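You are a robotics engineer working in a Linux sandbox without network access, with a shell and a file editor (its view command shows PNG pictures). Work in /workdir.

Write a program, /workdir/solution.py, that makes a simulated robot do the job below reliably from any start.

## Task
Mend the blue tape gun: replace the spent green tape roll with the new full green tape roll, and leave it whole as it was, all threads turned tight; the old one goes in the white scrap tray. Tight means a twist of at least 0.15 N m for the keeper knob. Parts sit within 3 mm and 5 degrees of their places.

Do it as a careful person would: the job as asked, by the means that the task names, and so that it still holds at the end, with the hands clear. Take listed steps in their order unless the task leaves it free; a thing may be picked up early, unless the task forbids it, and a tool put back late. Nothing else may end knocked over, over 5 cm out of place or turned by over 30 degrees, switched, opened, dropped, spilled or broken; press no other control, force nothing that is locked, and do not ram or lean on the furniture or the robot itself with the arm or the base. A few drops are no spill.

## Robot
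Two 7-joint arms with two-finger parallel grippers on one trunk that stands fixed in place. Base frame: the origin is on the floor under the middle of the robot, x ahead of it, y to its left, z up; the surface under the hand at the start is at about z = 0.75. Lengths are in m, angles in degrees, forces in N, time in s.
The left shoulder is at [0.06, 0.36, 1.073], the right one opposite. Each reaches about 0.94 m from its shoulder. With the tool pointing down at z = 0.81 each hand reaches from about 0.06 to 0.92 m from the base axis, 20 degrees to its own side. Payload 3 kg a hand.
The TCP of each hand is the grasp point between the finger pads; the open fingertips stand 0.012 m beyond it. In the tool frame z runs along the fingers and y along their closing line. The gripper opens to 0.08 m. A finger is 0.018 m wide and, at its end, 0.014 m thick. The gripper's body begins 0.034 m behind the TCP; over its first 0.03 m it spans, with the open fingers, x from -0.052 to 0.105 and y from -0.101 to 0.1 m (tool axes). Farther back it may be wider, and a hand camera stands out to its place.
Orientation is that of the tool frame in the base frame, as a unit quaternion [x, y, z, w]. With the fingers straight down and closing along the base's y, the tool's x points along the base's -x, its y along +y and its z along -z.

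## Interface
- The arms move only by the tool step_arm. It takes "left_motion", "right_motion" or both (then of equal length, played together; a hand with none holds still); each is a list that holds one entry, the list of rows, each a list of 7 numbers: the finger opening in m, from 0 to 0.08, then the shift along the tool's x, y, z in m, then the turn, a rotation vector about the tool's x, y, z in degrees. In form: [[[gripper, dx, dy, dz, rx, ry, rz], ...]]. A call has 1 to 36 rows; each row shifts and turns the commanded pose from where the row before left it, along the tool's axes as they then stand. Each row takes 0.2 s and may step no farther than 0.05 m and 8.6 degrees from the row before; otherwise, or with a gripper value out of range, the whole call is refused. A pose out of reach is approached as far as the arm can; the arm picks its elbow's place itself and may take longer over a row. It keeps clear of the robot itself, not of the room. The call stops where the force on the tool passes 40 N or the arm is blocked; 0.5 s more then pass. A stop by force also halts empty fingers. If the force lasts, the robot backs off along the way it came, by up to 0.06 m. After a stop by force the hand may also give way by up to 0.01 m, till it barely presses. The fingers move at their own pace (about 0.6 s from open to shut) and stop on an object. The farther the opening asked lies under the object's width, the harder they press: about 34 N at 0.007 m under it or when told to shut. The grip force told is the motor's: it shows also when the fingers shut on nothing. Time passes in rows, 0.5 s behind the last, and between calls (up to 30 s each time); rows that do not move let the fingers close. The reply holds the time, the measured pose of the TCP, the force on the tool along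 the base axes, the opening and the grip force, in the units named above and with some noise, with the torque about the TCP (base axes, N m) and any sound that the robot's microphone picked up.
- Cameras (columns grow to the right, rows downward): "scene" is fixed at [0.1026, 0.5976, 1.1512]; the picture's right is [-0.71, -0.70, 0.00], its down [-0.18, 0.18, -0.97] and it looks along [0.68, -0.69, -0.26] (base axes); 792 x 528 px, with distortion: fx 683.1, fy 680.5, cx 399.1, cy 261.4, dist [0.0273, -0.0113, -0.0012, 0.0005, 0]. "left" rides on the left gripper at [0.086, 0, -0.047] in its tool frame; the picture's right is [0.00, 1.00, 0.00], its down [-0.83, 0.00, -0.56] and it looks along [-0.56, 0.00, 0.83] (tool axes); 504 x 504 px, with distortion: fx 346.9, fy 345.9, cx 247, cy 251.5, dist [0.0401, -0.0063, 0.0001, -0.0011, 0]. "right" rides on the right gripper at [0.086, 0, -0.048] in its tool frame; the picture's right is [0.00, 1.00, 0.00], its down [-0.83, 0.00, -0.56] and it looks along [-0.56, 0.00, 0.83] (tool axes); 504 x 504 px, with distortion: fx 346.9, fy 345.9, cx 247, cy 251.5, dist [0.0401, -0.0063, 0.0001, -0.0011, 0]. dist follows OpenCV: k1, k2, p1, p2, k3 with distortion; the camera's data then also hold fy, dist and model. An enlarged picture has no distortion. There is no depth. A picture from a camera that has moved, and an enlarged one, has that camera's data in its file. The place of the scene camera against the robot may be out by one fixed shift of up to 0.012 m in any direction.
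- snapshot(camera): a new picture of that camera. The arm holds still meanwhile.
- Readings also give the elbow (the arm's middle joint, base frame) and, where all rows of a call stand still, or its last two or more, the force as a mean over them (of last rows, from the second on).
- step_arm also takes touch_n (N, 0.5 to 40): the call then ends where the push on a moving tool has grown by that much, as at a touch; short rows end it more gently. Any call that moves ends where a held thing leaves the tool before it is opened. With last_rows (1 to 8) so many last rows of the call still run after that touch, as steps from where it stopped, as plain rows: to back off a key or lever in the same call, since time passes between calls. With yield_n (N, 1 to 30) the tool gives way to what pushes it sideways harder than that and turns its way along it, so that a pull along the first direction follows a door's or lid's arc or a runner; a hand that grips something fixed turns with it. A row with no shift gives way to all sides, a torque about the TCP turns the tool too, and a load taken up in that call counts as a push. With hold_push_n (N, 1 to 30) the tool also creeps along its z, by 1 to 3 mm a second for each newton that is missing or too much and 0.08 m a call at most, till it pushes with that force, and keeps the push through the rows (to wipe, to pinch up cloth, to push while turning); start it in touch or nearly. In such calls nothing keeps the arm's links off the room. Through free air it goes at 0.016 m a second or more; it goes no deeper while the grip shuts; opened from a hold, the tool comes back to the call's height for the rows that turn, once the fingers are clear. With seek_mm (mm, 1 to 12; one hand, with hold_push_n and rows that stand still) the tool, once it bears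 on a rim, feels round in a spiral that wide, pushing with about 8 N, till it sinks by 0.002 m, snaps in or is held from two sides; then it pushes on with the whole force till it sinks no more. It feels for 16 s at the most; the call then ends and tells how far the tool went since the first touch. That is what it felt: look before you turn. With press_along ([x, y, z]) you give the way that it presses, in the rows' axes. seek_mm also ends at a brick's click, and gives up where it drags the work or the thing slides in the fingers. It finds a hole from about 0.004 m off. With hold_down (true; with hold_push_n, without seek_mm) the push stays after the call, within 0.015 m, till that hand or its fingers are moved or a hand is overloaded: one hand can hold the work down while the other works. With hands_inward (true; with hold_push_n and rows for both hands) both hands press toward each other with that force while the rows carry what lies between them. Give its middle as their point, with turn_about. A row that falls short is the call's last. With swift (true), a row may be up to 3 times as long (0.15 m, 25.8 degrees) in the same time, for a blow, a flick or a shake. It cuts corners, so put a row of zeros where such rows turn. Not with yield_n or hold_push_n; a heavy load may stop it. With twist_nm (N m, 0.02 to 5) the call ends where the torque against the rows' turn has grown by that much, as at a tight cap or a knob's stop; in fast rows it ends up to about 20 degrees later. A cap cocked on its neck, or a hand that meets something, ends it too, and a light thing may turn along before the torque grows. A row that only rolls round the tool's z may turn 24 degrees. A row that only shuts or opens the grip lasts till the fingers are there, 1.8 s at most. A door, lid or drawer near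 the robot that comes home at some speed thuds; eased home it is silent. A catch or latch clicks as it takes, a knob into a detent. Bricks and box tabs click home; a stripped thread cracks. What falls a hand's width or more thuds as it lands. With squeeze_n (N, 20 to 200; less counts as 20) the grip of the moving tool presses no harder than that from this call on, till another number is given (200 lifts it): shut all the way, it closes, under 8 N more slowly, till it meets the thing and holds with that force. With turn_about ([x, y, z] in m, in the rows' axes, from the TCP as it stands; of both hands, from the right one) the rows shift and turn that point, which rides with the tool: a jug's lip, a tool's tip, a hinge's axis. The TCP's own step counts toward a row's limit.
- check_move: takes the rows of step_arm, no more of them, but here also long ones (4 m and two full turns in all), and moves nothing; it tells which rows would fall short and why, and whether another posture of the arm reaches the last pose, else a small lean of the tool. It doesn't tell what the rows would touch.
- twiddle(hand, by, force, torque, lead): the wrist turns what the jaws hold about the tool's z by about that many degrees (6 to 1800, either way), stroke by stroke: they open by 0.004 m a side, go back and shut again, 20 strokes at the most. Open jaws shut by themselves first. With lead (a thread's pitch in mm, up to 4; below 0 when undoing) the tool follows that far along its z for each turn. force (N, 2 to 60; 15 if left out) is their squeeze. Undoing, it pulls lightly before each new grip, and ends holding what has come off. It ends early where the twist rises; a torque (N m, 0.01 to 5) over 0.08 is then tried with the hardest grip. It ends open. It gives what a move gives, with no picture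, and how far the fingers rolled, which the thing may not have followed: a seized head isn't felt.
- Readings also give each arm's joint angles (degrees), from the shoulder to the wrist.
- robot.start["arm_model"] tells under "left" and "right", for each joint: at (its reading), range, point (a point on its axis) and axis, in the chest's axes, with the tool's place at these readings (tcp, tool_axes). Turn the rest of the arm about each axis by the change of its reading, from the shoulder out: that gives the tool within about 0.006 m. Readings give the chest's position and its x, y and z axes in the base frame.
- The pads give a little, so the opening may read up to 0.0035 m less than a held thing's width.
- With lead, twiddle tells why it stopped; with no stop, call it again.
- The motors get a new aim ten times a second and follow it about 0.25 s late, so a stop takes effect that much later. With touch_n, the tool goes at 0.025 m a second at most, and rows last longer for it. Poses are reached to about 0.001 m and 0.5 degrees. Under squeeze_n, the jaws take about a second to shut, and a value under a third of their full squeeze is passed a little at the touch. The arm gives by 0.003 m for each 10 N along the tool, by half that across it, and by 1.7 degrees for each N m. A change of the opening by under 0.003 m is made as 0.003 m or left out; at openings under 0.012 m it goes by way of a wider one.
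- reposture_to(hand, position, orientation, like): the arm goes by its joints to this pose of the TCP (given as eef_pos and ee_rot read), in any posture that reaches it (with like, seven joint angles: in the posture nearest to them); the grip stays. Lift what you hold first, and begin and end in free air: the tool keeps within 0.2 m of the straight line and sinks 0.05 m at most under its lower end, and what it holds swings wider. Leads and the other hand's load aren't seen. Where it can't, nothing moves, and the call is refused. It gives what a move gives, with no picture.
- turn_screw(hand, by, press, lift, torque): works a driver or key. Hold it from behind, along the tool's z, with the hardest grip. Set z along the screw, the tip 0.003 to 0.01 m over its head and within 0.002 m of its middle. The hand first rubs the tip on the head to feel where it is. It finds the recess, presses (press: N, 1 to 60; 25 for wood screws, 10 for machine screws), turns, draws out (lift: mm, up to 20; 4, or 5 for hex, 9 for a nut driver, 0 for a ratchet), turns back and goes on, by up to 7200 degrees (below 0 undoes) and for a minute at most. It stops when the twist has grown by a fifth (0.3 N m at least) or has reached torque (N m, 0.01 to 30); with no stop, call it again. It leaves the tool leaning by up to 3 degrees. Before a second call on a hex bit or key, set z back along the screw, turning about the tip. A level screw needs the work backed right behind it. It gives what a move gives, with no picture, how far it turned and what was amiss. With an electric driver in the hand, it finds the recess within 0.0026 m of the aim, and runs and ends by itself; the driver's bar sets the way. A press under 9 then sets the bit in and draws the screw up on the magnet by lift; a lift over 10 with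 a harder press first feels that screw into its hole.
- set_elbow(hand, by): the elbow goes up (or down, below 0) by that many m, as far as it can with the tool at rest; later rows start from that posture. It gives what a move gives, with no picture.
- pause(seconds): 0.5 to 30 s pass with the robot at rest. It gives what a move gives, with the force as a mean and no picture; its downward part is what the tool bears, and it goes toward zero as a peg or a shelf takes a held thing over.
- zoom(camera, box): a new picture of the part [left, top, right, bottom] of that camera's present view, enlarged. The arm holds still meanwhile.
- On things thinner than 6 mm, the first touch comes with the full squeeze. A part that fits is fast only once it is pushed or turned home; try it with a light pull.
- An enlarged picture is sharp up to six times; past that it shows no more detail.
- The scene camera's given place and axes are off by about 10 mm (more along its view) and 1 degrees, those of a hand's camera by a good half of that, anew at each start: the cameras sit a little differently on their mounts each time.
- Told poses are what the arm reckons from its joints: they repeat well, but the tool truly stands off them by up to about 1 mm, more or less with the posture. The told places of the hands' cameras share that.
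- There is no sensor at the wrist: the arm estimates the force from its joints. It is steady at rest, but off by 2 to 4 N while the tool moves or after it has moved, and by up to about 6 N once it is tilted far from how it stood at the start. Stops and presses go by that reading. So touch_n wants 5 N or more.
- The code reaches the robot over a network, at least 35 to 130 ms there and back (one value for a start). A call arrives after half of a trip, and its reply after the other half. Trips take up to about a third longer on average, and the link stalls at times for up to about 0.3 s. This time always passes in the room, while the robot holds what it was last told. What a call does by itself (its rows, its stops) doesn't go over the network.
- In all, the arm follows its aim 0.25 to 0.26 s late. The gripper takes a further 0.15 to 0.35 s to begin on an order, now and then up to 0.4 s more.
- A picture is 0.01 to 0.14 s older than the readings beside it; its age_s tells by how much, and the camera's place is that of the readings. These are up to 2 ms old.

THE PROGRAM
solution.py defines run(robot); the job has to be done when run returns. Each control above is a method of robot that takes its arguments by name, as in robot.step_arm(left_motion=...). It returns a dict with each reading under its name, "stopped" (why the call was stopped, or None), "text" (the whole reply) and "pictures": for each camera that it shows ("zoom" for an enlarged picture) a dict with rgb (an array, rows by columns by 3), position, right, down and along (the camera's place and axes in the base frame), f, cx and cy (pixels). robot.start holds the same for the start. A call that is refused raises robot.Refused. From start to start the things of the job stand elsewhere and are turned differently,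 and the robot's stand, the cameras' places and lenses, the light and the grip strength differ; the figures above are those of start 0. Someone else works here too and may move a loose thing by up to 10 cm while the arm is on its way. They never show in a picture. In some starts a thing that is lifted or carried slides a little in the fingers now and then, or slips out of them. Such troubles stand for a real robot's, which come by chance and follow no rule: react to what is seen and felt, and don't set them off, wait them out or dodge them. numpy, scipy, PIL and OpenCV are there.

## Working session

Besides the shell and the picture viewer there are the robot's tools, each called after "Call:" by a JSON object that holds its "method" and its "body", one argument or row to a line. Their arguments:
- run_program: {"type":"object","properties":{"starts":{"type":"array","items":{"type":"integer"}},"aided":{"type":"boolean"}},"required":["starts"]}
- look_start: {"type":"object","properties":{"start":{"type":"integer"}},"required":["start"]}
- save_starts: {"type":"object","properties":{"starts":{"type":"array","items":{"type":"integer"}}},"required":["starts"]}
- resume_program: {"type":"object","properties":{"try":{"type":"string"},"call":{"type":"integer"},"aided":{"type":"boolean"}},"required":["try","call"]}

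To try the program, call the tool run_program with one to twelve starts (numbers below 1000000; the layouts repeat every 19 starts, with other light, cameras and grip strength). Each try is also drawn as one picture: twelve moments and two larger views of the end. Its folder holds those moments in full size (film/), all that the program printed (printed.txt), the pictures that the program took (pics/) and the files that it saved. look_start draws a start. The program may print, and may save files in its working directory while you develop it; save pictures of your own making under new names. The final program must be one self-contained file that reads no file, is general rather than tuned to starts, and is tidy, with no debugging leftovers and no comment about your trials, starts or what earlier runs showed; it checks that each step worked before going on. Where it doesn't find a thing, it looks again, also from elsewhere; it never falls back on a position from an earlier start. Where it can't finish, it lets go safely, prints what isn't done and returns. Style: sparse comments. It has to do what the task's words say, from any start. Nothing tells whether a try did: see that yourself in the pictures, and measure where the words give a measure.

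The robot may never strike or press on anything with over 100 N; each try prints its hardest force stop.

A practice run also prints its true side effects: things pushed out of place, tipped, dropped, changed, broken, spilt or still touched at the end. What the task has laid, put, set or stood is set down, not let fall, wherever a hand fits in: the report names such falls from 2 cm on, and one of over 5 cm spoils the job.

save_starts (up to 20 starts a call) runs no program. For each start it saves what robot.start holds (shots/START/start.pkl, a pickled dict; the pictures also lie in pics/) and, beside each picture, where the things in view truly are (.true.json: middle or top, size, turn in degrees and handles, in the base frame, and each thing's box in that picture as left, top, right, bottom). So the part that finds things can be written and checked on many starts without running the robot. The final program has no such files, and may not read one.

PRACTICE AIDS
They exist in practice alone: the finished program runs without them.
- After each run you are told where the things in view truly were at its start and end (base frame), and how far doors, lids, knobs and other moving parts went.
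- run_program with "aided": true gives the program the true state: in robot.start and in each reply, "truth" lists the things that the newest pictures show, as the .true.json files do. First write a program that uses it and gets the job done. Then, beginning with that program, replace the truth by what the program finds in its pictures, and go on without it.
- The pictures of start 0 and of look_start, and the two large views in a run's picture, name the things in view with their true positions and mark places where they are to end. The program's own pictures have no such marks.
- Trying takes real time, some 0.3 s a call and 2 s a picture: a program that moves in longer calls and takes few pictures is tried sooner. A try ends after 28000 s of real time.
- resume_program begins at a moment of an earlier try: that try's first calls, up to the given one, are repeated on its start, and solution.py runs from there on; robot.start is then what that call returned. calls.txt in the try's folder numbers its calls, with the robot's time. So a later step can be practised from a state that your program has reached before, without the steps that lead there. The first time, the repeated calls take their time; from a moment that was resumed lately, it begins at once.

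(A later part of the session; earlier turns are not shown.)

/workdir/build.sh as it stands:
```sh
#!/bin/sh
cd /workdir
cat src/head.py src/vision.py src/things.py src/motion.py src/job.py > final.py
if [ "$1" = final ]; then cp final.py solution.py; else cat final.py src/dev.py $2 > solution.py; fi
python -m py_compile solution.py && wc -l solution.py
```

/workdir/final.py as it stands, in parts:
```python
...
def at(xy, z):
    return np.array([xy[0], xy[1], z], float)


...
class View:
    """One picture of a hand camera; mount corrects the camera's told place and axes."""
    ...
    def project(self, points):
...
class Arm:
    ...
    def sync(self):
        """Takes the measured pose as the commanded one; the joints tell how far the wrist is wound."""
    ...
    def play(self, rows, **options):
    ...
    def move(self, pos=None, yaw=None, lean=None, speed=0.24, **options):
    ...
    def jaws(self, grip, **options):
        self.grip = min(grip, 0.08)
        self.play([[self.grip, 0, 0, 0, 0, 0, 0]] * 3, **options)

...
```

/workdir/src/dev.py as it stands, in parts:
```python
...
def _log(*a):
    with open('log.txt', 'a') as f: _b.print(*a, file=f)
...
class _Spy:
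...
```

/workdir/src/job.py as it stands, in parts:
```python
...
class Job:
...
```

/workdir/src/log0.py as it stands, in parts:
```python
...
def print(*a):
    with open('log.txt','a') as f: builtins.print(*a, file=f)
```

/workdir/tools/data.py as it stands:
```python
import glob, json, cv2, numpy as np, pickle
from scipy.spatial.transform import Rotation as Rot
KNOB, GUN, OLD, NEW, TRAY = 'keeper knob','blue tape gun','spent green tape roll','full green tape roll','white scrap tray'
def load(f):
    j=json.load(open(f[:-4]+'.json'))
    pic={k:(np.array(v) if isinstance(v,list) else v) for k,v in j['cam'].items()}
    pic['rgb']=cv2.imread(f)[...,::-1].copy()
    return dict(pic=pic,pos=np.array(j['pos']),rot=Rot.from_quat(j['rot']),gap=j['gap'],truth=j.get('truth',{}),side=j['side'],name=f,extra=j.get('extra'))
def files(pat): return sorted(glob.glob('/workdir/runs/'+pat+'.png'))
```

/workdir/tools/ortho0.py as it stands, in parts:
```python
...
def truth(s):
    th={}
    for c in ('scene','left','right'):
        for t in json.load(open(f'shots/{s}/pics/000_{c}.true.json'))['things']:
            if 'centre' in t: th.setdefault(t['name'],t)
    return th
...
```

```bash
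cd /workdir && f() { grep -v match runs/010_start$1/log.txt | awk -v a=$2 -v b=$3 '/^ *[0-9]+ /{n=$1} n>=a && n<=b' | sed 's/; the commanded pose.*"\]/"]/; s/Mz [-0-9.]* //' | cut -c1-240; echo; }; f 25 69 76; f 25 126 138; f 28 158 163; f 40 110 124
```

```text
 69 r twid t=609.1 [ 0.6242 -0.2464  0.8413] F [ 0.1 -1.9 -1.5] gap 0.0288 18.2 {'by': -1800, 'force': 20, 'lead': -1.25} ['fingers rolled: -101.0', 'strokes: 2', 'stopped: it has come off its thread and is still held'] [remove_knob/unscrew
 70 r step t=610.3 [ 0.6243 -0.2464  0.8412] F [ 0.1 -1.9 -1.5] gap 0.0288 23.4   [remove_knob/unscrew]
 71 r step t=612.0 [ 0.6244 -0.2464  0.8855] F [ 0.5 -0.9  1.9] gap 0.0288 23.9   [remove_knob/unscrew]
 72 r step t=615.5 [ 0.4158 -0.2899  0.8856] F [ 1.8 -1.4  1.3] gap 0.0 0.1  ['heard: thud', 'stopped in row 15 (right hand): the held thing left the tool; the commanded pose is now the measured one'] [remove_knob/put_aside/carry]
 73 r step t=617.1 [ 0.4158 -0.2898  0.8856] F [ 1.7 -1.3  1.5] gap 0.0452 0.1   [remove_knob/put_aside/carry/still_holds/let_go]
 74 r step t=618.4 [ 0.4158 -0.2897  0.8776] F [ 0.9 -2.1  2.3] gap 0.0482 0.2   [remove_knob/pick_knob/pick]
 75 look right [remove_knob/pick_knob/pick] full [0.753, 0.175, 0.774]0 keeper [0.431, -0.285, 0.76]0 spent [0.624, -0.246, 0.788]0
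         circle chroma [ 0.432  -0.2864  0.7537] share 0.88 slant 0.0
 76 r step t=619.4 [ 0.4157 -0.29    0.8856] F [2.3 0.6 1.9] gap 0.0482 0.2   [remove_knob/pick_knob/pick]

126 l step t=692.3 [0.7077 0.181  0.8303] F [ 1.3 -2.3 -0.6] gap 0.0538 0.2   [mount_full_roll/pick]
127 l step t=694.5 [0.7079 0.1806 0.7905] F [0.1 0.3 0.1] gap 0.0538 0.1 {'touch_n': 6}  [mount_full_roll/pick]
128 l step t=696.2 [0.7079 0.1806 0.7907] F [1.7 0.4 2.1] gap 0.0119 23.8   [mount_full_roll/pick]
129 l step t=698.4 [0.7075 0.1807 0.8852] F [-1.4  0.2 -4.1] gap 0.0119 23.9   [mount_full_roll/pick]
130 l step t=702.5 [ 0.3695 -0.1279  0.8852] F [ 3.5  0.9 -1.2] gap 0.0118 23.9   [mount_full_roll/put_aside/carry]
131 l step t=704.3 [ 0.3694 -0.1282  0.8207] F [2.4 0.9 1. ] gap 0.0118 24.1   [mount_full_roll/put_aside/set_down]
132 l step t=706.4 [ 0.3695 -0.128   0.7925] F [ 0.8 -0.1 -2. ] gap 0.0118 24.4 {'touch_n': 5} ["stopped in row 6 (left hand): the force on the tool changed by as much as was asked"] [mount_full_roll/put_aside/set_down]
133 l step t=708.0 [ 0.3696 -0.128   0.7924] F [0.4 0.9 0.3] gap 0.0288 0.0   [mount_full_roll/put_aside/set_down/let_go]
134 l step t=709.7 [ 0.3698 -0.1272  0.8844] F [ 1.8  0.6 -1.5] gap 0.0288 0.1   [mount_full_roll/put_aside/set_down/let_go]
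135 l step t=713.5 [0.4778 0.3806 1.0494] F [-0.4 -0.1 -0.2] gap 0.0288 0.0   [mount_full_roll/sight_flange/sight_hub]
136 r step t=716.8 [ 0.6235 -0.2452  0.8841] F [ 3.9 -2.4  0.8] gap 0.0482 0.1   [mount_full_roll/sight_flange/sight_hub]
137 r step t=717.6 [ 0.6235 -0.2453  0.8744] F [ 2.8 -3.  -1.4] gap 0.0482 0.2   [mount_full_roll/sight_flange/sight_hub]
138 look right [mount_full_roll/sight_flange/sight_hub] full [0.411, -0.139, 0.774]0 keeper [0.414, -0.29, 0.76]0 spent [0.577, -0.46, 0.778]0
         circle warmer [ 0.6245 -0.2467  0.763 ] share 0.00 slant 0.0

158 r step t=572.6 [ 0.7587 -0.1901  0.855 ] F [ 1.4 -2.  -0.8] gap 0.0488 0.0   [refit_knob/tighten/grip_knob]
159 r step t=574.2 [ 0.759  -0.1903  0.8306] F [ 1.3 -2.1 -0.4] gap 0.0488 0.1 {'touch_n': 6}  [refit_knob/tighten/grip_knob]
160 r twid t=606.6 [ 0.7538 -0.1877  0.829 ] F [ 0.8 -0.6 -0.7] gap 0.0 25.3 {'by': 1800, 'force': 20, 'lead': 1.25, 'torque': 0.3} ['fingers rolled: 149.0', 'strokes: 3', 'stopped: the grip shut on nothing'] [refit_knob/tighten]
161 r step t=611.5 [ 0.759  -0.1907  0.8752] F [ 1.1 -0.6 -0.2] gap 0.0475 0.1   [refit_knob/tighten/grip_knob/sight/sight_hub]
162 look right [refit_knob/tighten/grip_knob/sight/sight_hub] full [0.738, -0.16, 0.787]0 keeper [0.737, -0.161, 0.822]0 spent [0.734, -0.41, 0.778]0
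         circle chroma [ 0.7375 -0.162   0.8148] share 0.75 slant 0.0
163 r step t=612.5 [ 0.7586 -0.1911  0.8843] F [ 1.2 -1.4 -1.7] gap 0.0475 0.1   [refit_knob/tighten/grip_knob/sight/sight_hub]

110 r step t=348.3 [ 0.3559 -0.0232  0.7887] F [ 0.5 -1.6  1. ] gap 0.0541 0.1 {'touch_n': 6}  [mount_full_roll/pick]
111 r step t=350.4 [ 0.3562 -0.0233  0.789 ] F [ 1.3 -1.9  1.5] gap 0.0122 34.4   [mount_full_roll/pick]
112 r step t=352.6 [ 0.3565 -0.023   0.8842] F [ 0.4 -1.5 -0.8] gap 0.0122 34.0   [mount_full_roll/pick]
113 r step t=355.3 [ 0.5534 -0.0979  0.8833] F [-0.5 -2.1 -0.5] gap 0.0122 33.6   [mount_full_roll/slide_on_hub/carry]
114 look right [mount_full_roll/slide_on_hub/sits_square] full [0.597, -0.097, 0.868]0 keeper [0.391, -0.139, 0.76]0 spent [0.559, -0.3, 0.778]0
         circle greener [ 0.5964 -0.0966  0.8935] share 0.20 slant 0.5
         circle greener [ 0.5957 -0.1072  0.9003] share 0.15 slant 13.3
         circle greener [ 0.5964 -0.0966  0.8935] share 0.20 slant 0.5
       sits_square False [ 0.    -0.044 -0.008]
115 r step t=358.6 [0.3419 0.0069 0.8842] F [ 1.7 -1.9 -0.7] gap 0.0122 34.1   [mount_full_roll/put_aside/carry]
116 r step t=360.4 [0.3424 0.0064 0.8187] F [ 0.5 -1.3  0.7] gap 0.0122 34.1   [mount_full_roll/put_aside/set_down]
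117 r step t=362.6 [0.3423 0.0068 0.7891] F [ 0.8 -1.   1.7] gap 0.0122 34.3 {'touch_n': 5} ["stopped in row 6 (right hand): the force on the tool changed by as much as was asked"] [mount_full_roll/put_aside/set_down]
118 r step t=364.4 [0.3423 0.0067 0.7892] F [ 0.6 -1.6  1.2] gap 0.0292 0.1   [mount_full_roll/put_aside/set_down/let_go]
119 r step t=366.3 [0.3421 0.0067 0.8852] F [-0.2 -1.  -0.9] gap 0.0292 0.1   [mount_full_roll/put_aside/set_down/let_go]
120 r step t=369.7 [0.3159 0.0083 0.9998] F [ 0.3 -1.4 -1. ] gap 0.0292 0.0   [mount_full_roll/locate/search]
121 look right [mount_full_roll/locate/search] full [0.386, 0.007, 0.774]0 keeper [0.391, -0.139, 0.76]0 spent [0.559, -0.3, 0.778]0
122 r step t=373.4 [ 0.598  -0.0975  0.885 ] F [ 0.1 -0.6  0.7] gap 0.0481 0.0   [mount_full_roll/sight_flange/sight_hub]
123 r step t=374.2 [ 0.598  -0.0975  0.8759] F [ 1.  -1.6  1.2] gap 0.0481 0.0   [mount_full_roll/sight_flange/sight_hub]
124 look right [mount_full_roll/sight_flange/sight_hub] full [0.386, 0.007, 0.774]0 keeper [0.391, -0.139, 0.76]0 spent [0.559, -0.3, 0.778]0
         circle warmer [ 0.5986 -0.0973  0.763 ] share 0.62 slant 0.0
```

```bash
cd /workdir && mkdir -p exp && cat > exp/a.py <<'E'
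def run(robot):
    spy = _Spy(robot); job = Job(spy); R = job.right
    def tr():
        spy.snapshot(camera='scene') if False else spy.snapshot(camera='right')
        _log('     TRUTH', [(n[:6], t['centre'], t['yaw']) for n, t in spy.truth.items() if n in ('keeper knob', 'blue tape gun')], 'yaw', round(R.yaw))
    tr()
    y0 = R.yaw
    for stroke in range(3):
        R.jaws(0.048)
        R.move(yaw=y0 + 60)
        R.jaws(0.0)
        tr()
        for k in range(6):
            ok = R.play([[0, 0, 0, 0, 0, 0, 2.5]] * 8 + [[0, 0, 0, 0, 0, 0, 0]] * 2, twist_nm=0.35)
            R.sync()
            tr()
            if not ok: break
        if not ok: break
    for k in range(3):
        ok = R.play([[0, 0, 0, 0, 0, 0, -1.5]] * 4 + [[0, 0, 0, 0, 0, 0, 0]] * 2); R.sync(); tr()
    for k in range(4):
        ok = R.play([[0, 0, 0, 0, 0, 0, -1.5]] * 4 + [[0, 0, 0, 0, 0, 0, 0]] * 2); R.sync(); tr()
E
./build.sh dev exp/a.py
```

```text
976 solution.py
```

Call:
{"method": "resume_program", "body": {
  "try": "010_start28",
  "call": 159,
  "aided": true
}}

```text
start 28: the program ran to its end; ended at 596 s after 21 calls; force stops 0; side effects: rg gun is still touched; rg knob is still touched; picture: runs/012_start28/film.png
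truly, at the start (base frame, m): blue tape gun middle [0.8, -0.116, 0.792], turned -94.0 degrees; full green tape roll middle [0.857, 0.193, 0.774], turned -118.0 degrees; keeper knob middle [0.758, -0.181, 0.822], turned -94.0 degrees; spent green tape roll middle [0.758, -0.181, 0.787], turned -94.0 degrees; white scrap tray top [0.731, -0.406, 0.754], turned -83.0 degrees; ball of used tape middle [0.678, 0.085, 0.762], turned 10.0 degrees; marker pen middle [0.665, -0.03, 0.759], turned -86.0 degrees; ball of used tape middle [0.652, 0.235, 0.762], turned -90.0 degrees; ball of used tape middle [0.732, 0.175, 0.762], turned -40.0 degrees; white scrap tray middle [0.731, -0.406, 0.767], turned -83.0 degrees; empty tape core middle [0.688, 0.34, 0.774], turned -50.0 degrees
truly, at the end (base frame, m): blue tape gun middle [0.798, -0.125, 0.792], turned -93.0 degrees; full green tape roll middle [0.758, -0.19, 0.788], turned -137.0 degrees; keeper knob middle [0.757, -0.191, 0.822], turned -141.0 degrees; spent green tape roll middle [0.734, -0.41, 0.778], turned -95.0 degrees; marker pen middle [0.665, -0.03, 0.759], turned -86.0 degrees; ball of used tape middle [0.678, 0.085, 0.762], turned 10.0 degrees; ball of used tape middle [0.732, 0.175, 0.762], turned -40.0 degrees; tape gun middle [1.031, -0.071, 0.78], turned -48.0 degrees; white scrap tray middle [0.732, -0.406, 0.767], turned -83.0 degrees; tape middle [1.027, -0.137, 0.781], turned to 0.0 degrees (shut 0.0, open 75.0); tape middle [1.015, -0.158, 0.781], turned to 0.0 degrees (shut 0.0, open 75.0); tape middle [1.013, -0.17, 0.781], turned to 0.0 degrees (shut 0.0, open 75.0); tape middle [1.007, -0.292, 0.774], turned to 0.0 degrees (shut 0.0, open 75.0); tape middle [1.017, -0.284, 0.774], turned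 to 0.0 degrees (shut 0.0, open 75.0); nearly used up tape roll middle [1.057, -0.169, 0.782], turned -90.0 degrees; tape gun hub middle [1.057, -0.169, 0.775], turned to -0.0 degrees (shut 0.0, open 360.0)
truly, parts that move: tape turns from 0 (shut) to 75 (open) degrees: 0 at the start, 0 to 0 on the way, 0 at the end; tape turns from 0 (shut) to 75 (open) degrees: 0 at the start, 0 to 0 on the way, 0 at the end; tape turns from 0 (shut) to 75 (open) degrees: 0 at the start, 0 to 0 on the way, 0 at the end; tape turns from 0 (shut) to 75 (open) degrees: 0 at the start, 0 to 0 on the way, 0 at the end; tape turns from 0 (shut) to 75 (open) degrees: 0 at the start, 0 to 0 on the way, 0 at the end; tape gun brake nut turns from 0 (shut) to 180 (open) degrees: 0 at the start, 0 to 0 on the way, 0 at the end; tape gun hub turns from 0 (shut) to 360 (open) degrees: -0 at the start, -0 to -0 on the way, -0 at the end; tape gun guide turns from 0 (shut) to 45 (open) degrees: -0 at the start, -0 to -0 on the way, -0 at the end
```

```bash
cd /workdir && grep -v look runs/012_start28/log.txt | sed 's/; the commanded pose.*"\]/"]/' | cut -c1-220
```

```text
     TRUTH [('blue t', [0.8, -0.125, 0.792], -93.0), ('keeper', [0.759, -0.19, 0.822], 180.0)] yaw 86
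  2 r step t=575.5 [ 0.7588 -0.1903  0.8306] F [ 1.4 -1.9 -0.6] Mz 0.16 gap 0.0488 0.0   []
  3 r step t=578.3 [ 0.7593 -0.1905  0.8305] F [ 1.1 -0.5 -0.4] Mz 0.02 gap 0.0488 0.0   []
  4 r step t=579.9 [ 0.7588 -0.1898  0.8304] F [-2.9 -3.1  5.7] Mz 0.07 gap 0.0293 35.5   []
     TRUTH [('blue t', [0.8, -0.124, 0.792], -93.0), ('keeper', [0.759, -0.19, 0.822], 180.0)] yaw 146
  6 r step t=582.4 [ 0.759  -0.1907  0.8304] F [ 1.7 -0.7 -1. ] Mz 0.11 gap 0.0286 35.0 {'twist_nm': 0.35} ['stopped in row 7 (right hand): the torque grew by the amount asked; the commanded pose is now the measured one'
     TRUTH [('blue t', [0.799, -0.124, 0.792], -92.0), ('keeper', [0.759, -0.19, 0.822], 177.0)] yaw 133
  8 r step t=584.3 [ 0.7589 -0.1903  0.8304] F [ 0.   0.3 -0.6] Mz 0.23 gap 0.0285 34.5   []
     TRUTH [('blue t', [0.799, -0.124, 0.792], -92.0), ('keeper', [0.758, -0.19, 0.822], -177.0)] yaw 139
 10 r step t=586.2 [ 0.7589 -0.1905  0.8304] F [ 0.8 -0.2 -1.3] Mz 0.23 gap 0.0285 34.9   []
     TRUTH [('blue t', [0.799, -0.124, 0.792], -92.0), ('keeper', [0.758, -0.19, 0.822], -171.0)] yaw 145
 12 r step t=588.1 [ 0.7587 -0.1902  0.8305] F [ 0.3 -1.  -0.9] Mz 0.17 gap 0.0285 35.4   []
     TRUTH [('blue t', [0.799, -0.124, 0.792], -93.0), ('keeper', [0.758, -0.19, 0.822], -165.0)] yaw 151
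 14 r step t=590.0 [ 0.7587 -0.1904  0.8305] F [-0.5 -0.8 -1.4] Mz 0.13 gap 0.0285 35.0   []
     TRUTH [('blue t', [0.799, -0.125, 0.792], -92.0), ('keeper', [0.758, -0.19, 0.822], -159.0)] yaw 157
 16 r step t=591.8 [ 0.7585 -0.1901  0.8305] F [-0.5 -1.3 -0.9] Mz 0.16 gap 0.0285 35.1   []
     TRUTH [('blue t', [0.799, -0.125, 0.792], -93.0), ('keeper', [0.758, -0.19, 0.822], -153.0)] yaw 163
 18 r step t=593.7 [ 0.7584 -0.1901  0.8305] F [ 0.8 -0.4 -0.7] Mz 0.08 gap 0.0285 35.3   []
     TRUTH [('blue t', [0.798, -0.125, 0.792], -93.0), ('keeper', [0.757, -0.191, 0.822], -147.0)] yaw 169
 20 r step t=595.7 [ 0.7581 -0.1899  0.8306] F [ 0.5  0.  -0.5] Mz 0.15 gap 0.0285 35.2   []
     TRUTH [('blue t', [0.798, -0.125, 0.792], -93.0), ('keeper', [0.757, -0.191, 0.822], -141.0)] yaw 175
```

```bash
cd /workdir && cat > exp/a.py <<'E'
def run(robot):
    spy = _Spy(robot); job = Job(spy); R = job.right
    def tr(tag=''):
        spy.snapshot(camera='right')
        k, g = spy.truth['keeper knob'], spy.truth['blue tape gun']
        _log('     TRUTH', tag, k['centre'], 'knob', k['yaw'], 'gun', g['yaw'], 'hand', round(R.yaw, 1), 'Mz', spy.last['right_wrist_torque'][2], 'stop', (spy.last['stopped'] or '')[:16], 'crack' in spy.last['text'])
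    def roll(step, n, grip, **kw):
        ok = R.play([[grip, 0, 0, 0, 0, 0, step]] * n + [[grip, 0, 0, 0, 0, 0, 0]] * 2, **kw); R.sync(); return ok
    for t in (0.05, 0.1, 0.15, 0.2, 0.3):
        for sign in (-1, 1):
            roll(2.5 * sign, 8, 0.048, twist_nm=t); tr(f'free {t} {sign}')
    R.move(yaw=90); R.jaws(0.0); tr('shut')
    for t in (0.1, 0.15, 0.2, 0.3, 5):
        roll(-2, 8, 0, twist_nm=t); tr(f'undo {t}')
    for k in range(16):
        roll(1.5, 4, 0); tr('fwd')
    for t in (0.2, 0.3, 0.4, 0.5, 0.6, 0.8):
        R.jaws(0.048); R.move(yaw=110); R.jaws(0.0)
        roll(2, 10, 0, twist_nm=t); tr(f'tight {t}')
    for t in (0.1, 0.15, 0.2, 0.3, 0.4, 0.5, 0.6):
        R.jaws(0.048); R.move(yaw=100); R.jaws(0.0)
        ok = roll(-1, 10, 0, twist_nm=t); tr(f'undo {t}')
E
./build.sh dev exp/a.py
```

```text
976 solution.py
```

Call:
{"method": "resume_program", "body": {
  "try": "010_start28",
  "call": 159,
  "aided": true
}}

```text
start 28: the program ran to its end; ended at 736 s after 130 calls; force stops 0; side effects: rg gun is still touched; rg knob is still touched; picture: runs/013_start28/film.png
truly, at the start (base frame, m): blue tape gun middle [0.8, -0.116, 0.792], turned -94.0 degrees; full green tape roll middle [0.857, 0.193, 0.774], turned -118.0 degrees; keeper knob middle [0.758, -0.181, 0.822], turned -94.0 degrees; spent green tape roll middle [0.758, -0.181, 0.787], turned -94.0 degrees; white scrap tray top [0.731, -0.406, 0.754], turned -83.0 degrees; ball of used tape middle [0.678, 0.085, 0.762], turned 10.0 degrees; marker pen middle [0.665, -0.03, 0.759], turned -86.0 degrees; ball of used tape middle [0.652, 0.235, 0.762], turned -90.0 degrees; ball of used tape middle [0.732, 0.175, 0.762], turned -40.0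 degrees; white scrap tray middle [0.731, -0.406, 0.767], turned -83.0 degrees; empty tape core middle [0.688, 0.34, 0.774], turned -50.0 degrees
truly, at the end (base frame, m): blue tape gun middle [0.798, -0.124, 0.792], turned -92.0 degrees; full green tape roll middle [0.759, -0.19, 0.788], turned -136.0 degrees; keeper knob middle [0.758, -0.19, 0.822], turned 170.0 degrees; spent green tape roll middle [0.734, -0.41, 0.778], turned -95.0 degrees; marker pen middle [0.665, -0.03, 0.759], turned -86.0 degrees; ball of used tape middle [0.678, 0.085, 0.762], turned 10.0 degrees; ball of used tape middle [0.732, 0.175, 0.762], turned -40.0 degrees; tape gun middle [1.031, -0.071, 0.78], turned -48.0 degrees; white scrap tray middle [0.732, -0.406, 0.767], turned -83.0 degrees; tape middle [1.027, -0.137, 0.781], turned to 0.0 degrees (shut 0.0, open 75.0); tape middle [1.007, -0.292, 0.774], turned to 0.0 degrees (shut 0.0, open 75.0); tape middle [1.017, -0.284, 0.774], turned to 0.0 degrees (shut 0.0, open 75.0); nearly used up tape roll middle [1.057, -0.169, 0.782], turned -90.0 degrees; tape gun hub middle [1.057, -0.169, 0.775], turned to -0.0 degrees (shut 0.0, open 360.0); tape gun brake nut middle [1.057, -0.169, 0.801], turned to 0.0 degrees (shut 0.0, open 180.0); tape gun guide middle [1.097, -0.074, 0.782], turned to -0.0 degrees (shut 0.0, open 45.0)
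truly, parts that move: tape turns from 0 (shut) to 75 (open) degrees: 0 at the start, 0 to 0 on the way, 0 at the end; tape turns from 0 (shut) to 75 (open) degrees: 0 at the start, 0 to 0 on the way, 0 at the end; tape turns from 0 (shut) to 75 (open) degrees: 0 at the start, 0 to 0 on the way, 0 at the end; tape gun hub turns from 0 (shut) to 360 (open) degrees: -0 at the start, -0 to -0 on the way, -0 at the end; tape gun brake nut turns from 0 (shut) to 180 (open) degrees: 0 at the start, 0 to 0 on the way, 0 at the end; tape gun guide turns from 0 (shut) to 45 (open) degrees: -0 at the start, -0 to -0 on the way, -0 at the end
```

```bash
cd /workdir && d=$(ls -d runs/*start28 | tail -1); echo $d; grep TRUTH $d/log.txt; grep -i heard $d/log.txt | cut -c1-200
```

```text
runs/013_start28
     TRUTH free 0.05 -1 [0.759, -0.19, 0.822] knob 180.0 gun -93.0 hand 93.2 Mz 0.1 stop stopped in row 4 False
     TRUTH free 0.05 1 [0.759, -0.19, 0.822] knob 180.0 gun -93.0 hand 89.8 Mz 0.17 stop stopped in row 3 False
     TRUTH free 0.1 -1 [0.759, -0.19, 0.822] knob 180.0 gun -93.0 hand 98.0 Mz 0.09 stop stopped in row 4 False
     TRUTH free 0.1 1 [0.759, -0.19, 0.822] knob 180.0 gun -93.0 hand 78.2 Mz 0.14 stop  False
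     TRUTH free 0.15 -1 [0.759, -0.19, 0.822] knob 180.0 gun -93.0 hand 98.1 Mz 0.2 stop  False
     TRUTH free 0.15 1 [0.759, -0.19, 0.822] knob 180.0 gun -93.0 hand 78.3 Mz 0.1 stop  False
     TRUTH free 0.2 -1 [0.759, -0.19, 0.822] knob 180.0 gun -93.0 hand 97.9 Mz 0.1 stop  False
     TRUTH free 0.2 1 [0.759, -0.19, 0.822] knob 180.0 gun -93.0 hand 78.0 Mz 0.03 stop  False
     TRUTH free 0.3 -1 [0.759, -0.19, 0.822] knob 180.0 gun -93.0 hand 98.0 Mz 0.11 stop  False
     TRUTH free 0.3 1 [0.759, -0.19, 0.822] knob 180.0 gun -93.0 hand 78.0 Mz -0.01 stop  False
     TRUTH shut [0.759, -0.19, 0.822] knob 180.0 gun -92.0 hand 90 Mz 0.03 stop  False
     TRUTH undo 0.1 [0.759, -0.191, 0.822] knob -164.0 gun -93.0 hand 106.0 Mz 0.1 stop  False
     TRUTH undo 0.15 [0.759, -0.191, 0.822] knob -148.0 gun -92.0 hand 122.2 Mz 0.16 stop  False
     TRUTH undo 0.2 [0.759, -0.191, 0.822] knob -133.0 gun -92.0 hand 138.1 Mz 0.22 stop  False
     TRUTH undo 0.3 [0.759, -0.191, 0.822] knob -116.0 gun -92.0 hand 154.2 Mz 0.05 stop  False
     TRUTH undo 5 [0.759, -0.191, 0.822] knob -101.0 gun -92.0 hand 169.9 Mz 0.19 stop  False
     TRUTH fwd [0.759, -0.191, 0.822] knob -106.0 gun -92.0 hand 164.4 Mz 0.13 stop  False
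     TRUTH fwd [0.759, -0.191, 0.822] knob -112.0 gun -92.0 hand 158.3 Mz 0.12 stop  False
     TRUTH fwd [0.759, -0.191, 0.822] knob -118.0 gun -92.0 hand 152.3 Mz 0.1 stop  False
     TRUTH fwd [0.759, -0.191, 0.822] knob -124.0 gun -92.0 hand 146.3 Mz 0.06 stop  False
     TRUTH fwd [0.759, -0.191, 0.822] knob -130.0 gun -92.0 hand 140.2 Mz 0.11 stop  False
     TRUTH fwd [0.759, -0.191, 0.822] knob -137.0 gun -92.0 hand 134.2 Mz 0.15 stop  False
     TRUTH fwd [0.759, -0.191, 0.822] knob -143.0 gun -93.0 hand 128.0 Mz 0.01 stop  False
     TRUTH fwd [0.759, -0.19, 0.822] knob -148.0 gun -93.0 hand 122.3 Mz -0.06 stop  False
     TRUTH fwd [0.759, -0.19, 0.822] knob -155.0 gun -93.0 hand 116.0 Mz -0.02 stop  False
     TRUTH fwd [0.759, -0.19, 0.822] knob -160.0 gun -93.0 hand 110.4 Mz -0.06 stop  False
     TRUTH fwd [0.759, -0.191, 0.822] knob -167.0 gun -92.0 hand 104.1 Mz -0.05 stop  False
     TRUTH fwd [0.759, -0.191, 0.822] knob -172.0 gun -93.0 hand 98.4 Mz -0.04 stop  False
     TRUTH fwd [0.759, -0.191, 0.822] knob -179.0 gun -92.0 hand 92.1 Mz 0.0 stop  False
     TRUTH fwd [0.759, -0.191, 0.822] knob 176.0 gun -93.0 hand 86.4 Mz 0.19 stop  False
     TRUTH fwd [0.759, -0.19, 0.822] knob 176.0 gun -93.0 hand 80.3 Mz -0.01 stop  False
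     TRUTH fwd [0.759, -0.191, 0.822] knob 176.0 gun -92.0 hand 74.0 Mz 0.02 stop  False
     TRUTH tight 0.2 [0.759, -0.191, 0.822] knob 176.0 gun -92.0 hand 106.4 Mz -0.05 stop stopped in row 3 False
     TRUTH tight 0.3 [0.759, -0.191, 0.822] knob 175.0 gun -92.0 hand 100.1 Mz 0.05 stop stopped in row 6 False
     TRUTH tight 0.4 [0.758, -0.191, 0.822] knob 173.0 gun -93.0 hand 97.0 Mz 0.06 stop stopped in row 8 False
     TRUTH tight 0.5 [0.757, -0.19, 0.822] knob 170.0 gun -93.0 hand 94.1 Mz 0.03 stop stopped in row 9 False
     TRUTH tight 0.6 [0.756, -0.189, 0.822] knob 168.0 gun -94.0 hand 90.8 Mz 0.46 stop  False
     TRUTH tight 0.8 [0.756, -0.189, 0.822] knob 168.0 gun -94.0 hand 90.2 Mz 0.39 stop  False
     TRUTH undo 0.1 [0.757, -0.189, 0.822] knob 169.0 gun -93.0 hand 99.0 Mz -0.01 stop stopped in row 2 False
     TRUTH undo 0.15 [0.757, -0.189, 0.822] knob 169.0 gun -93.0 hand 100.1 Mz 0.12 stop stopped in row 3 False
     TRUTH undo 0.2 [0.757, -0.19, 0.822] knob 169.0 gun -93.0 hand 100.3 Mz 0.06 stop stopped in row 3 False
     TRUTH undo 0.3 [0.758, -0.19, 0.822] knob 169.0 gun -93.0 hand 100.1 Mz 0.07 stop stopped in row 3 False
     TRUTH undo 0.4 [0.758, -0.19, 0.822] knob 170.0 gun -92.0 hand 102.1 Mz -0.13 stop stopped in row 4 False
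     TRUTH undo 0.5 [0.758, -0.19, 0.822] knob 170.0 gun -92.0 hand 109.8 Mz -0.26 stop  False
     TRUTH undo 0.6 [0.758, -0.19, 0.822] knob 170.0 gun -92.0 hand 110.0 Mz -0.15 stop  False
```

Call:
{"method": "save_starts", "body": {
  "starts": [1020,1021,1022,1023,1024,1025,1026,1027,1028,1029,1030,1031,1032,1033,1034,1035,1036,1037,1038,1039]
}}

```text
shots/1020: start.pkl, pics/000_scene.true.json, pics/000_right.true.json, pics/000_left.true.json
shots/1021: start.pkl, pics/000_scene.true.json, pics/000_right.true.json, pics/000_left.true.json
shots/1022: start.pkl, pics/000_scene.true.json, pics/000_right.true.json, pics/000_left.true.json
shots/1023: start.pkl, pics/000_scene.true.json, pics/000_right.true.json, pics/000_left.true.json
shots/1024: start.pkl, pics/000_scene.true.json, pics/000_right.true.json, pics/000_left.true.json
shots/1025: start.pkl, pics/000_scene.true.json, pics/000_right.true.json, pics/000_left.true.json
shots/1026: start.pkl, pics/000_scene.true.json, pics/000_right.true.json, pics/000_left.true.json
shots/1027: start.pkl, pics/000_scene.true.json, pics/000_right.true.json, pics/000_left.true.json
shots/1028: start.pkl, pics/000_scene.true.json, pics/000_right.true.json, pics/000_left.true.json
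shots/1029: start.pkl, pics/000_scene.true.json, pics/000_right.true.json, pics/000_left.true.json
shots/1030: start.pkl, pics/000_scene.true.json, pics/000_right.true.json, pics/000_left.true.json
shots/1031: start.pkl, pics/000_scene.true.json, pics/000_right.true.json, pics/000_left.true.json
shots/1032: start.pkl, pics/000_scene.true.json, pics/000_right.true.json, pics/000_left.true.json
shots/1033: start.pkl, pics/000_scene.true.json, pics/000_right.true.json, pics/000_left.true.json
shots/1034: start.pkl, pics/000_scene.true.json, pics/000_right.true.json, pics/000_left.true.json
shots/1035: start.pkl, pics/000_scene.true.json, pics/000_right.true.json, pics/000_left.true.json
shots/1036: start.pkl, pics/000_scene.true.json, pics/000_right.true.json, pics/000_left.true.json
shots/1037: start.pkl, pics/000_scene.true.json, pics/000_right.true.json, pics/000_left.true.json
shots/1038: start.pkl, pics/000_scene.true.json, pics/000_right.true.json, pics/000_left.true.json
shots/1039: start.pkl, pics/000_scene.true.json, pics/000_right.true.json, pics/000_left.true.json
```

Call:
{"method": "save_starts", "body": {
  "starts": [1040,1041,1042,1043,1044,1045,1046,1047,1048,1049,1050,1051,1052,1053,1054,1055,1056,1057,1058,41]
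}}

```text
shots/1040: start.pkl, pics/000_scene.true.json, pics/000_right.true.json, pics/000_left.true.json
shots/1041: start.pkl, pics/000_scene.true.json, pics/000_right.true.json, pics/000_left.true.json
shots/1042: start.pkl, pics/000_scene.true.json, pics/000_right.true.json, pics/000_left.true.json
shots/1043: start.pkl, pics/000_scene.true.json, pics/000_right.true.json, pics/000_left.true.json
shots/1044: start.pkl, pics/000_scene.true.json, pics/000_right.true.json, pics/000_left.true.json
shots/1045: start.pkl, pics/000_scene.true.json, pics/000_right.true.json, pics/000_left.true.json
shots/1046: start.pkl, pics/000_scene.true.json, pics/000_right.true.json, pics/000_left.true.json
shots/1047: start.pkl, pics/000_scene.true.json, pics/000_right.true.json, pics/000_left.true.json
shots/1048: start.pkl, pics/000_scene.true.json, pics/000_right.true.json, pics/000_left.true.json
shots/1049: start.pkl, pics/000_scene.true.json, pics/000_right.true.json, pics/000_left.true.json
shots/1050: start.pkl, pics/000_scene.true.json, pics/000_right.true.json, pics/000_left.true.json
shots/1051: start.pkl, pics/000_scene.true.json, pics/000_right.true.json, pics/000_left.true.json
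shots/1052: start.pkl, pics/000_scene.true.json, pics/000_right.true.json, pics/000_left.true.json
shots/1053: start.pkl, pics/000_scene.true.json, pics/000_right.true.json, pics/000_left.true.json
shots/1054: start.pkl, pics/000_scene.true.json, pics/000_right.true.json, pics/000_left.true.json
shots/1055: start.pkl, pics/000_scene.true.json, pics/000_right.true.json, pics/000_left.true.json
shots/1056: start.pkl, pics/000_scene.true.json, pics/000_right.true.json, pics/000_left.true.json
shots/1057: start.pkl, pics/000_scene.true.json, pics/000_right.true.json, pics/000_left.true.json
shots/1058: start.pkl, pics/000_scene.true.json, pics/000_right.true.json, pics/000_left.true.json
shots/41: start.pkl, pics/000_scene.true.json, pics/000_right.true.json, pics/000_left.true.json
```

```bash
cd /workdir && python - <<'E'
import cv2,glob,numpy as np
ds=sorted(glob.glob('shots/*'),key=lambda s:int(s.split('/')[1]))
ims=[]
for d in ds:
    im=cv2.resize(cv2.imread(d+'/pics/000_right.png'),(150,150),interpolation=cv2.INTER_AREA)
    cv2.putText(im,d[6:],(2,12),0,0.45,(0,0,255),1); ims.append(im)
while len(ims)%10: ims.append(ims[0]*0)
cv2.imwrite('view/allright.png',np.vstack([np.hstack(ims[i:i+10]) for i in range(0,len(ims),10)]))
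E
head -c 900 shots/41/pics/000_right.true.json
```

```text
{"time_s": 0.0, "things": [{"name": "blue tape gun", "centre": [0.686, -0.08, 0.792], "size": [0.275, 0.162, 0.084], "yaw": -91.0, "tilt": 0, "foot_top_z": [0.75, 0.834], "box": [312, 96, 508, 256]}, {"name": "full green tape roll", "centre": [0.75, 0.281, 0.774], "size": [0.101, 0.101, 0.048], "yaw": -75.0, "tilt": 0, "foot_top_z": [0.75, 0.798]}, {"name": "keeper knob", "centre": [0.647, -0.146, 0.822], "size": [0.088, 0.088, 0.021], "yaw": -91.0, "tilt": 0, "foot_top_z": [0.812, 0.833], "box": [356, 107, 450, 196]}, {"name": "spent green tape roll", "centre": [0.647, -0.146, 0.787], "size": [0.083, 0.083, 0.048], "yaw": -91.0, "tilt": 0, "foot_top_z": [0.763, 0.811], "box": [347, 99, 417, 168]}, {"name": "white scrap tray", "top": [0.622, -0.357, 0.754], "size": [0.14, 0.13], "yaw": -115.0}, {"name": "ball of used tape", "centre": [0.578, 0.135, 0.762], "size": [0.034, 0.028, 0.024], 
```

View /workdir/view/allright.png

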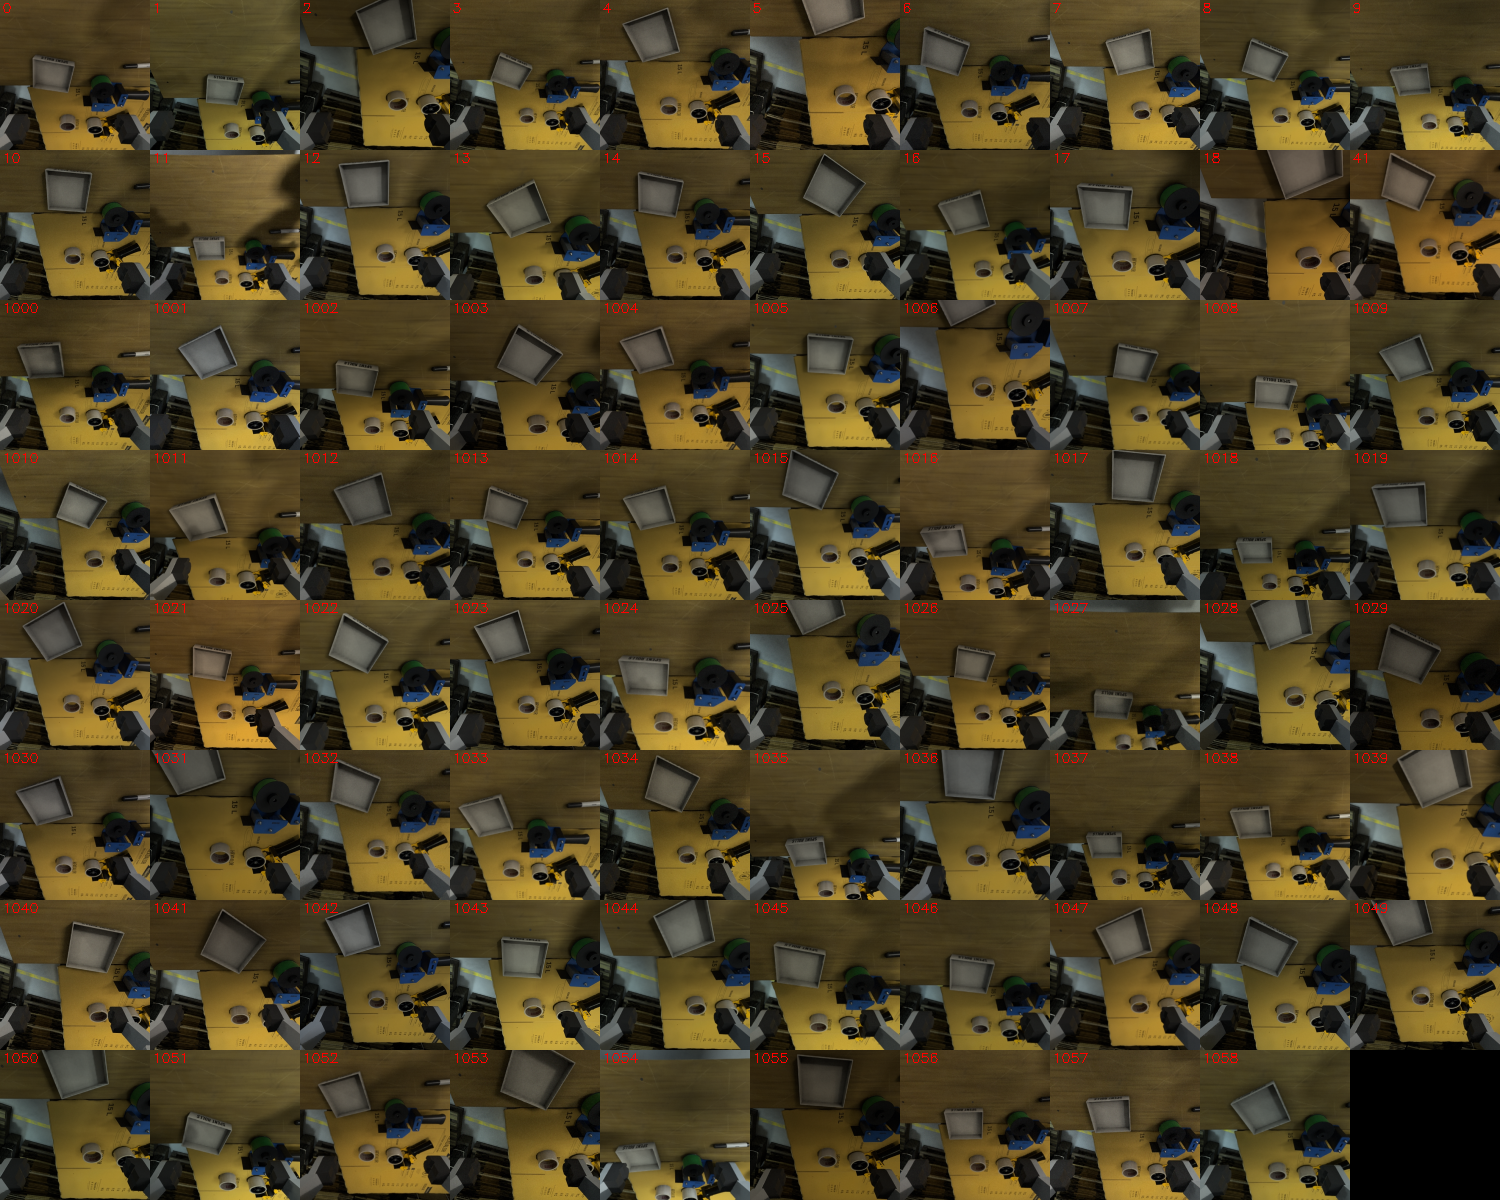

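```bash
cd /workdir && cat > tools/shots.py <<'E'
exec(open('/workdir/tools/v.py').read())
def shots():
    for d in sorted(glob.glob('/workdir/shots/*'),key=lambda s:int(s.split('/')[-1])):
        st=pickle.load(open(d+'/start.pkl','rb'))
        T={}
        for c in ('scene','left','right'):
            for t in json.load(open(f'{d}/pics/000_{c}.true.json'))['things']:
                if 'centre' in t: T[t['name']]=t
        yield int(d.split('/')[-1]),st,T
def dof(st,c,n): return dict(pic=st['pictures'][c],pos=np.array(st[c+'_eef_pos']),rot=Rot.from_quat(st[c+'_ee_rot']),gap=0.08,name=f'/runs/{n}{c}.png')
E
python - <<'E'
exec(open('/workdir/tools/shots.py').read())
rows=[]
for n,st,T in shots():
    im=st['pictures']['right']['rgb'].astype(float); il=st['pictures']['left']['rgb'].astype(float)
    v=View(st['pictures']['right'],Z)
    uv=v.project(at(T[T_]['centre'],0.754)).astype(int)
    def warm(im):
        p=im[::4,::4].reshape(-1,3); p=p[(p[:,0]>1.3*p[:,2]+5)&(p[:,0]>0.9*p[:,1])]
        return np.exp(np.median(np.log((p+1)/(p[:,1:2]+1)),0)), np.median(p[:,1])
    w,br=warm(im); wl,_=warm(il)
    if uv[1]<12: continue
    t=np.median(im[uv[1]-10:uv[1]+10,uv[0]-10:uv[0]+10].reshape(-1,3),0)
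    rows.append([n,w[0],w[2],br,t[0]/t[1],t[2]/t[1],t[1],t[0]/t[1]/w[0],t[2]/t[1]/w[2],wl[0]/w[0],wl[2]/w[2]])
r=np.array(rows); print('n woodr woodb bright trayr trayb trayg nr nb  L/R r b')
for q in (0,5,25,50,75,95,100): print(q,np.percentile(r,q,axis=0))
print(r[r[:,0]==41])
E
```

```text
Traceback (most recent call last):
  File "<stdin>", line 6, in <module>
KeyError: 'white scrap tray'
```

```bash
cd /workdir && sed -i "s/if 'centre' in t: T\[t\['name'\]\]=t/T.setdefault(t['name'],{}).update(t); T[t['name']].setdefault('centre',t.get('top'))/" tools/shots.py && python - <<'E'
exec(open('/workdir/tools/shots.py').read())
rows=[]
for n,st,T in shots():
    if T_ not in T: continue
    im=st['pictures']['right']['rgb'].astype(float); il=st['pictures']['left']['rgb'].astype(float)
    v=View(st['pictures']['right'],Z)
    uv=v.project(at(T[T_]['centre'],0.754)).astype(int)
    def warm(im):
        p=im[::4,::4].reshape(-1,3); p=p[(p[:,0]>1.3*p[:,2]+5)&(p[:,0]>0.9*p[:,1])]
        return np.exp(np.median(np.log((p+1)/(p[:,1:2]+1)),0)), np.median(p[:,1])
    w,br=warm(im); wl,_=warm(il)
    if uv[1]<12: continue
    t=np.median(im[uv[1]-10:uv[1]+10,uv[0]-10:uv[0]+10].reshape(-1,3),0)
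    rows.append([n,w[0],w[2],br,t[0]/t[1],t[2]/t[1],t[1],t[0]/t[1]/w[0],t[2]/t[1]/w[2],wl[0]/w[0],wl[2]/w[2]])
r=np.array(rows); print('n woodr woodb bright trayr trayb trayg nr nb  L/R r b')
for q in (0,5,25,50,75,95,100): print(q,np.percentile(r,q,axis=0))
print(r[r[:,0]==41])
E
```

```text
n woodr woodb bright trayr trayb trayg nr nb  L/R r b
0 [ 0.    1.13  0.36 39.    0.94  0.82 57.    0.82  1.67  0.84  0.8 ]
5 [ 3.8   1.16  0.41 52.6   0.98  0.85 77.8   0.83  1.71  0.92  0.86]
25 [41.    1.19  0.46 59.    1.    0.87 89.    0.84  1.76  0.97  0.94]
50 [1019.      1.22    0.48   62.      1.02    0.9    95.      0.84    1.83    0.99    0.99]
75 [1039.      1.24    0.51   66.      1.05    0.91  103.      0.85    1.92    1.01    1.07]
95 [1054.2     1.29    0.53   72.4     1.09    0.93  111.2     0.86    2.18    1.07    1.21]
100 [1058.      1.36    0.57   82.      1.16    0.99  125.      0.86    2.28    1.15    1.29]
[[41.    1.36  0.44 68.    1.13  0.83 98.    0.83  1.86  0.84  1.12]]
```

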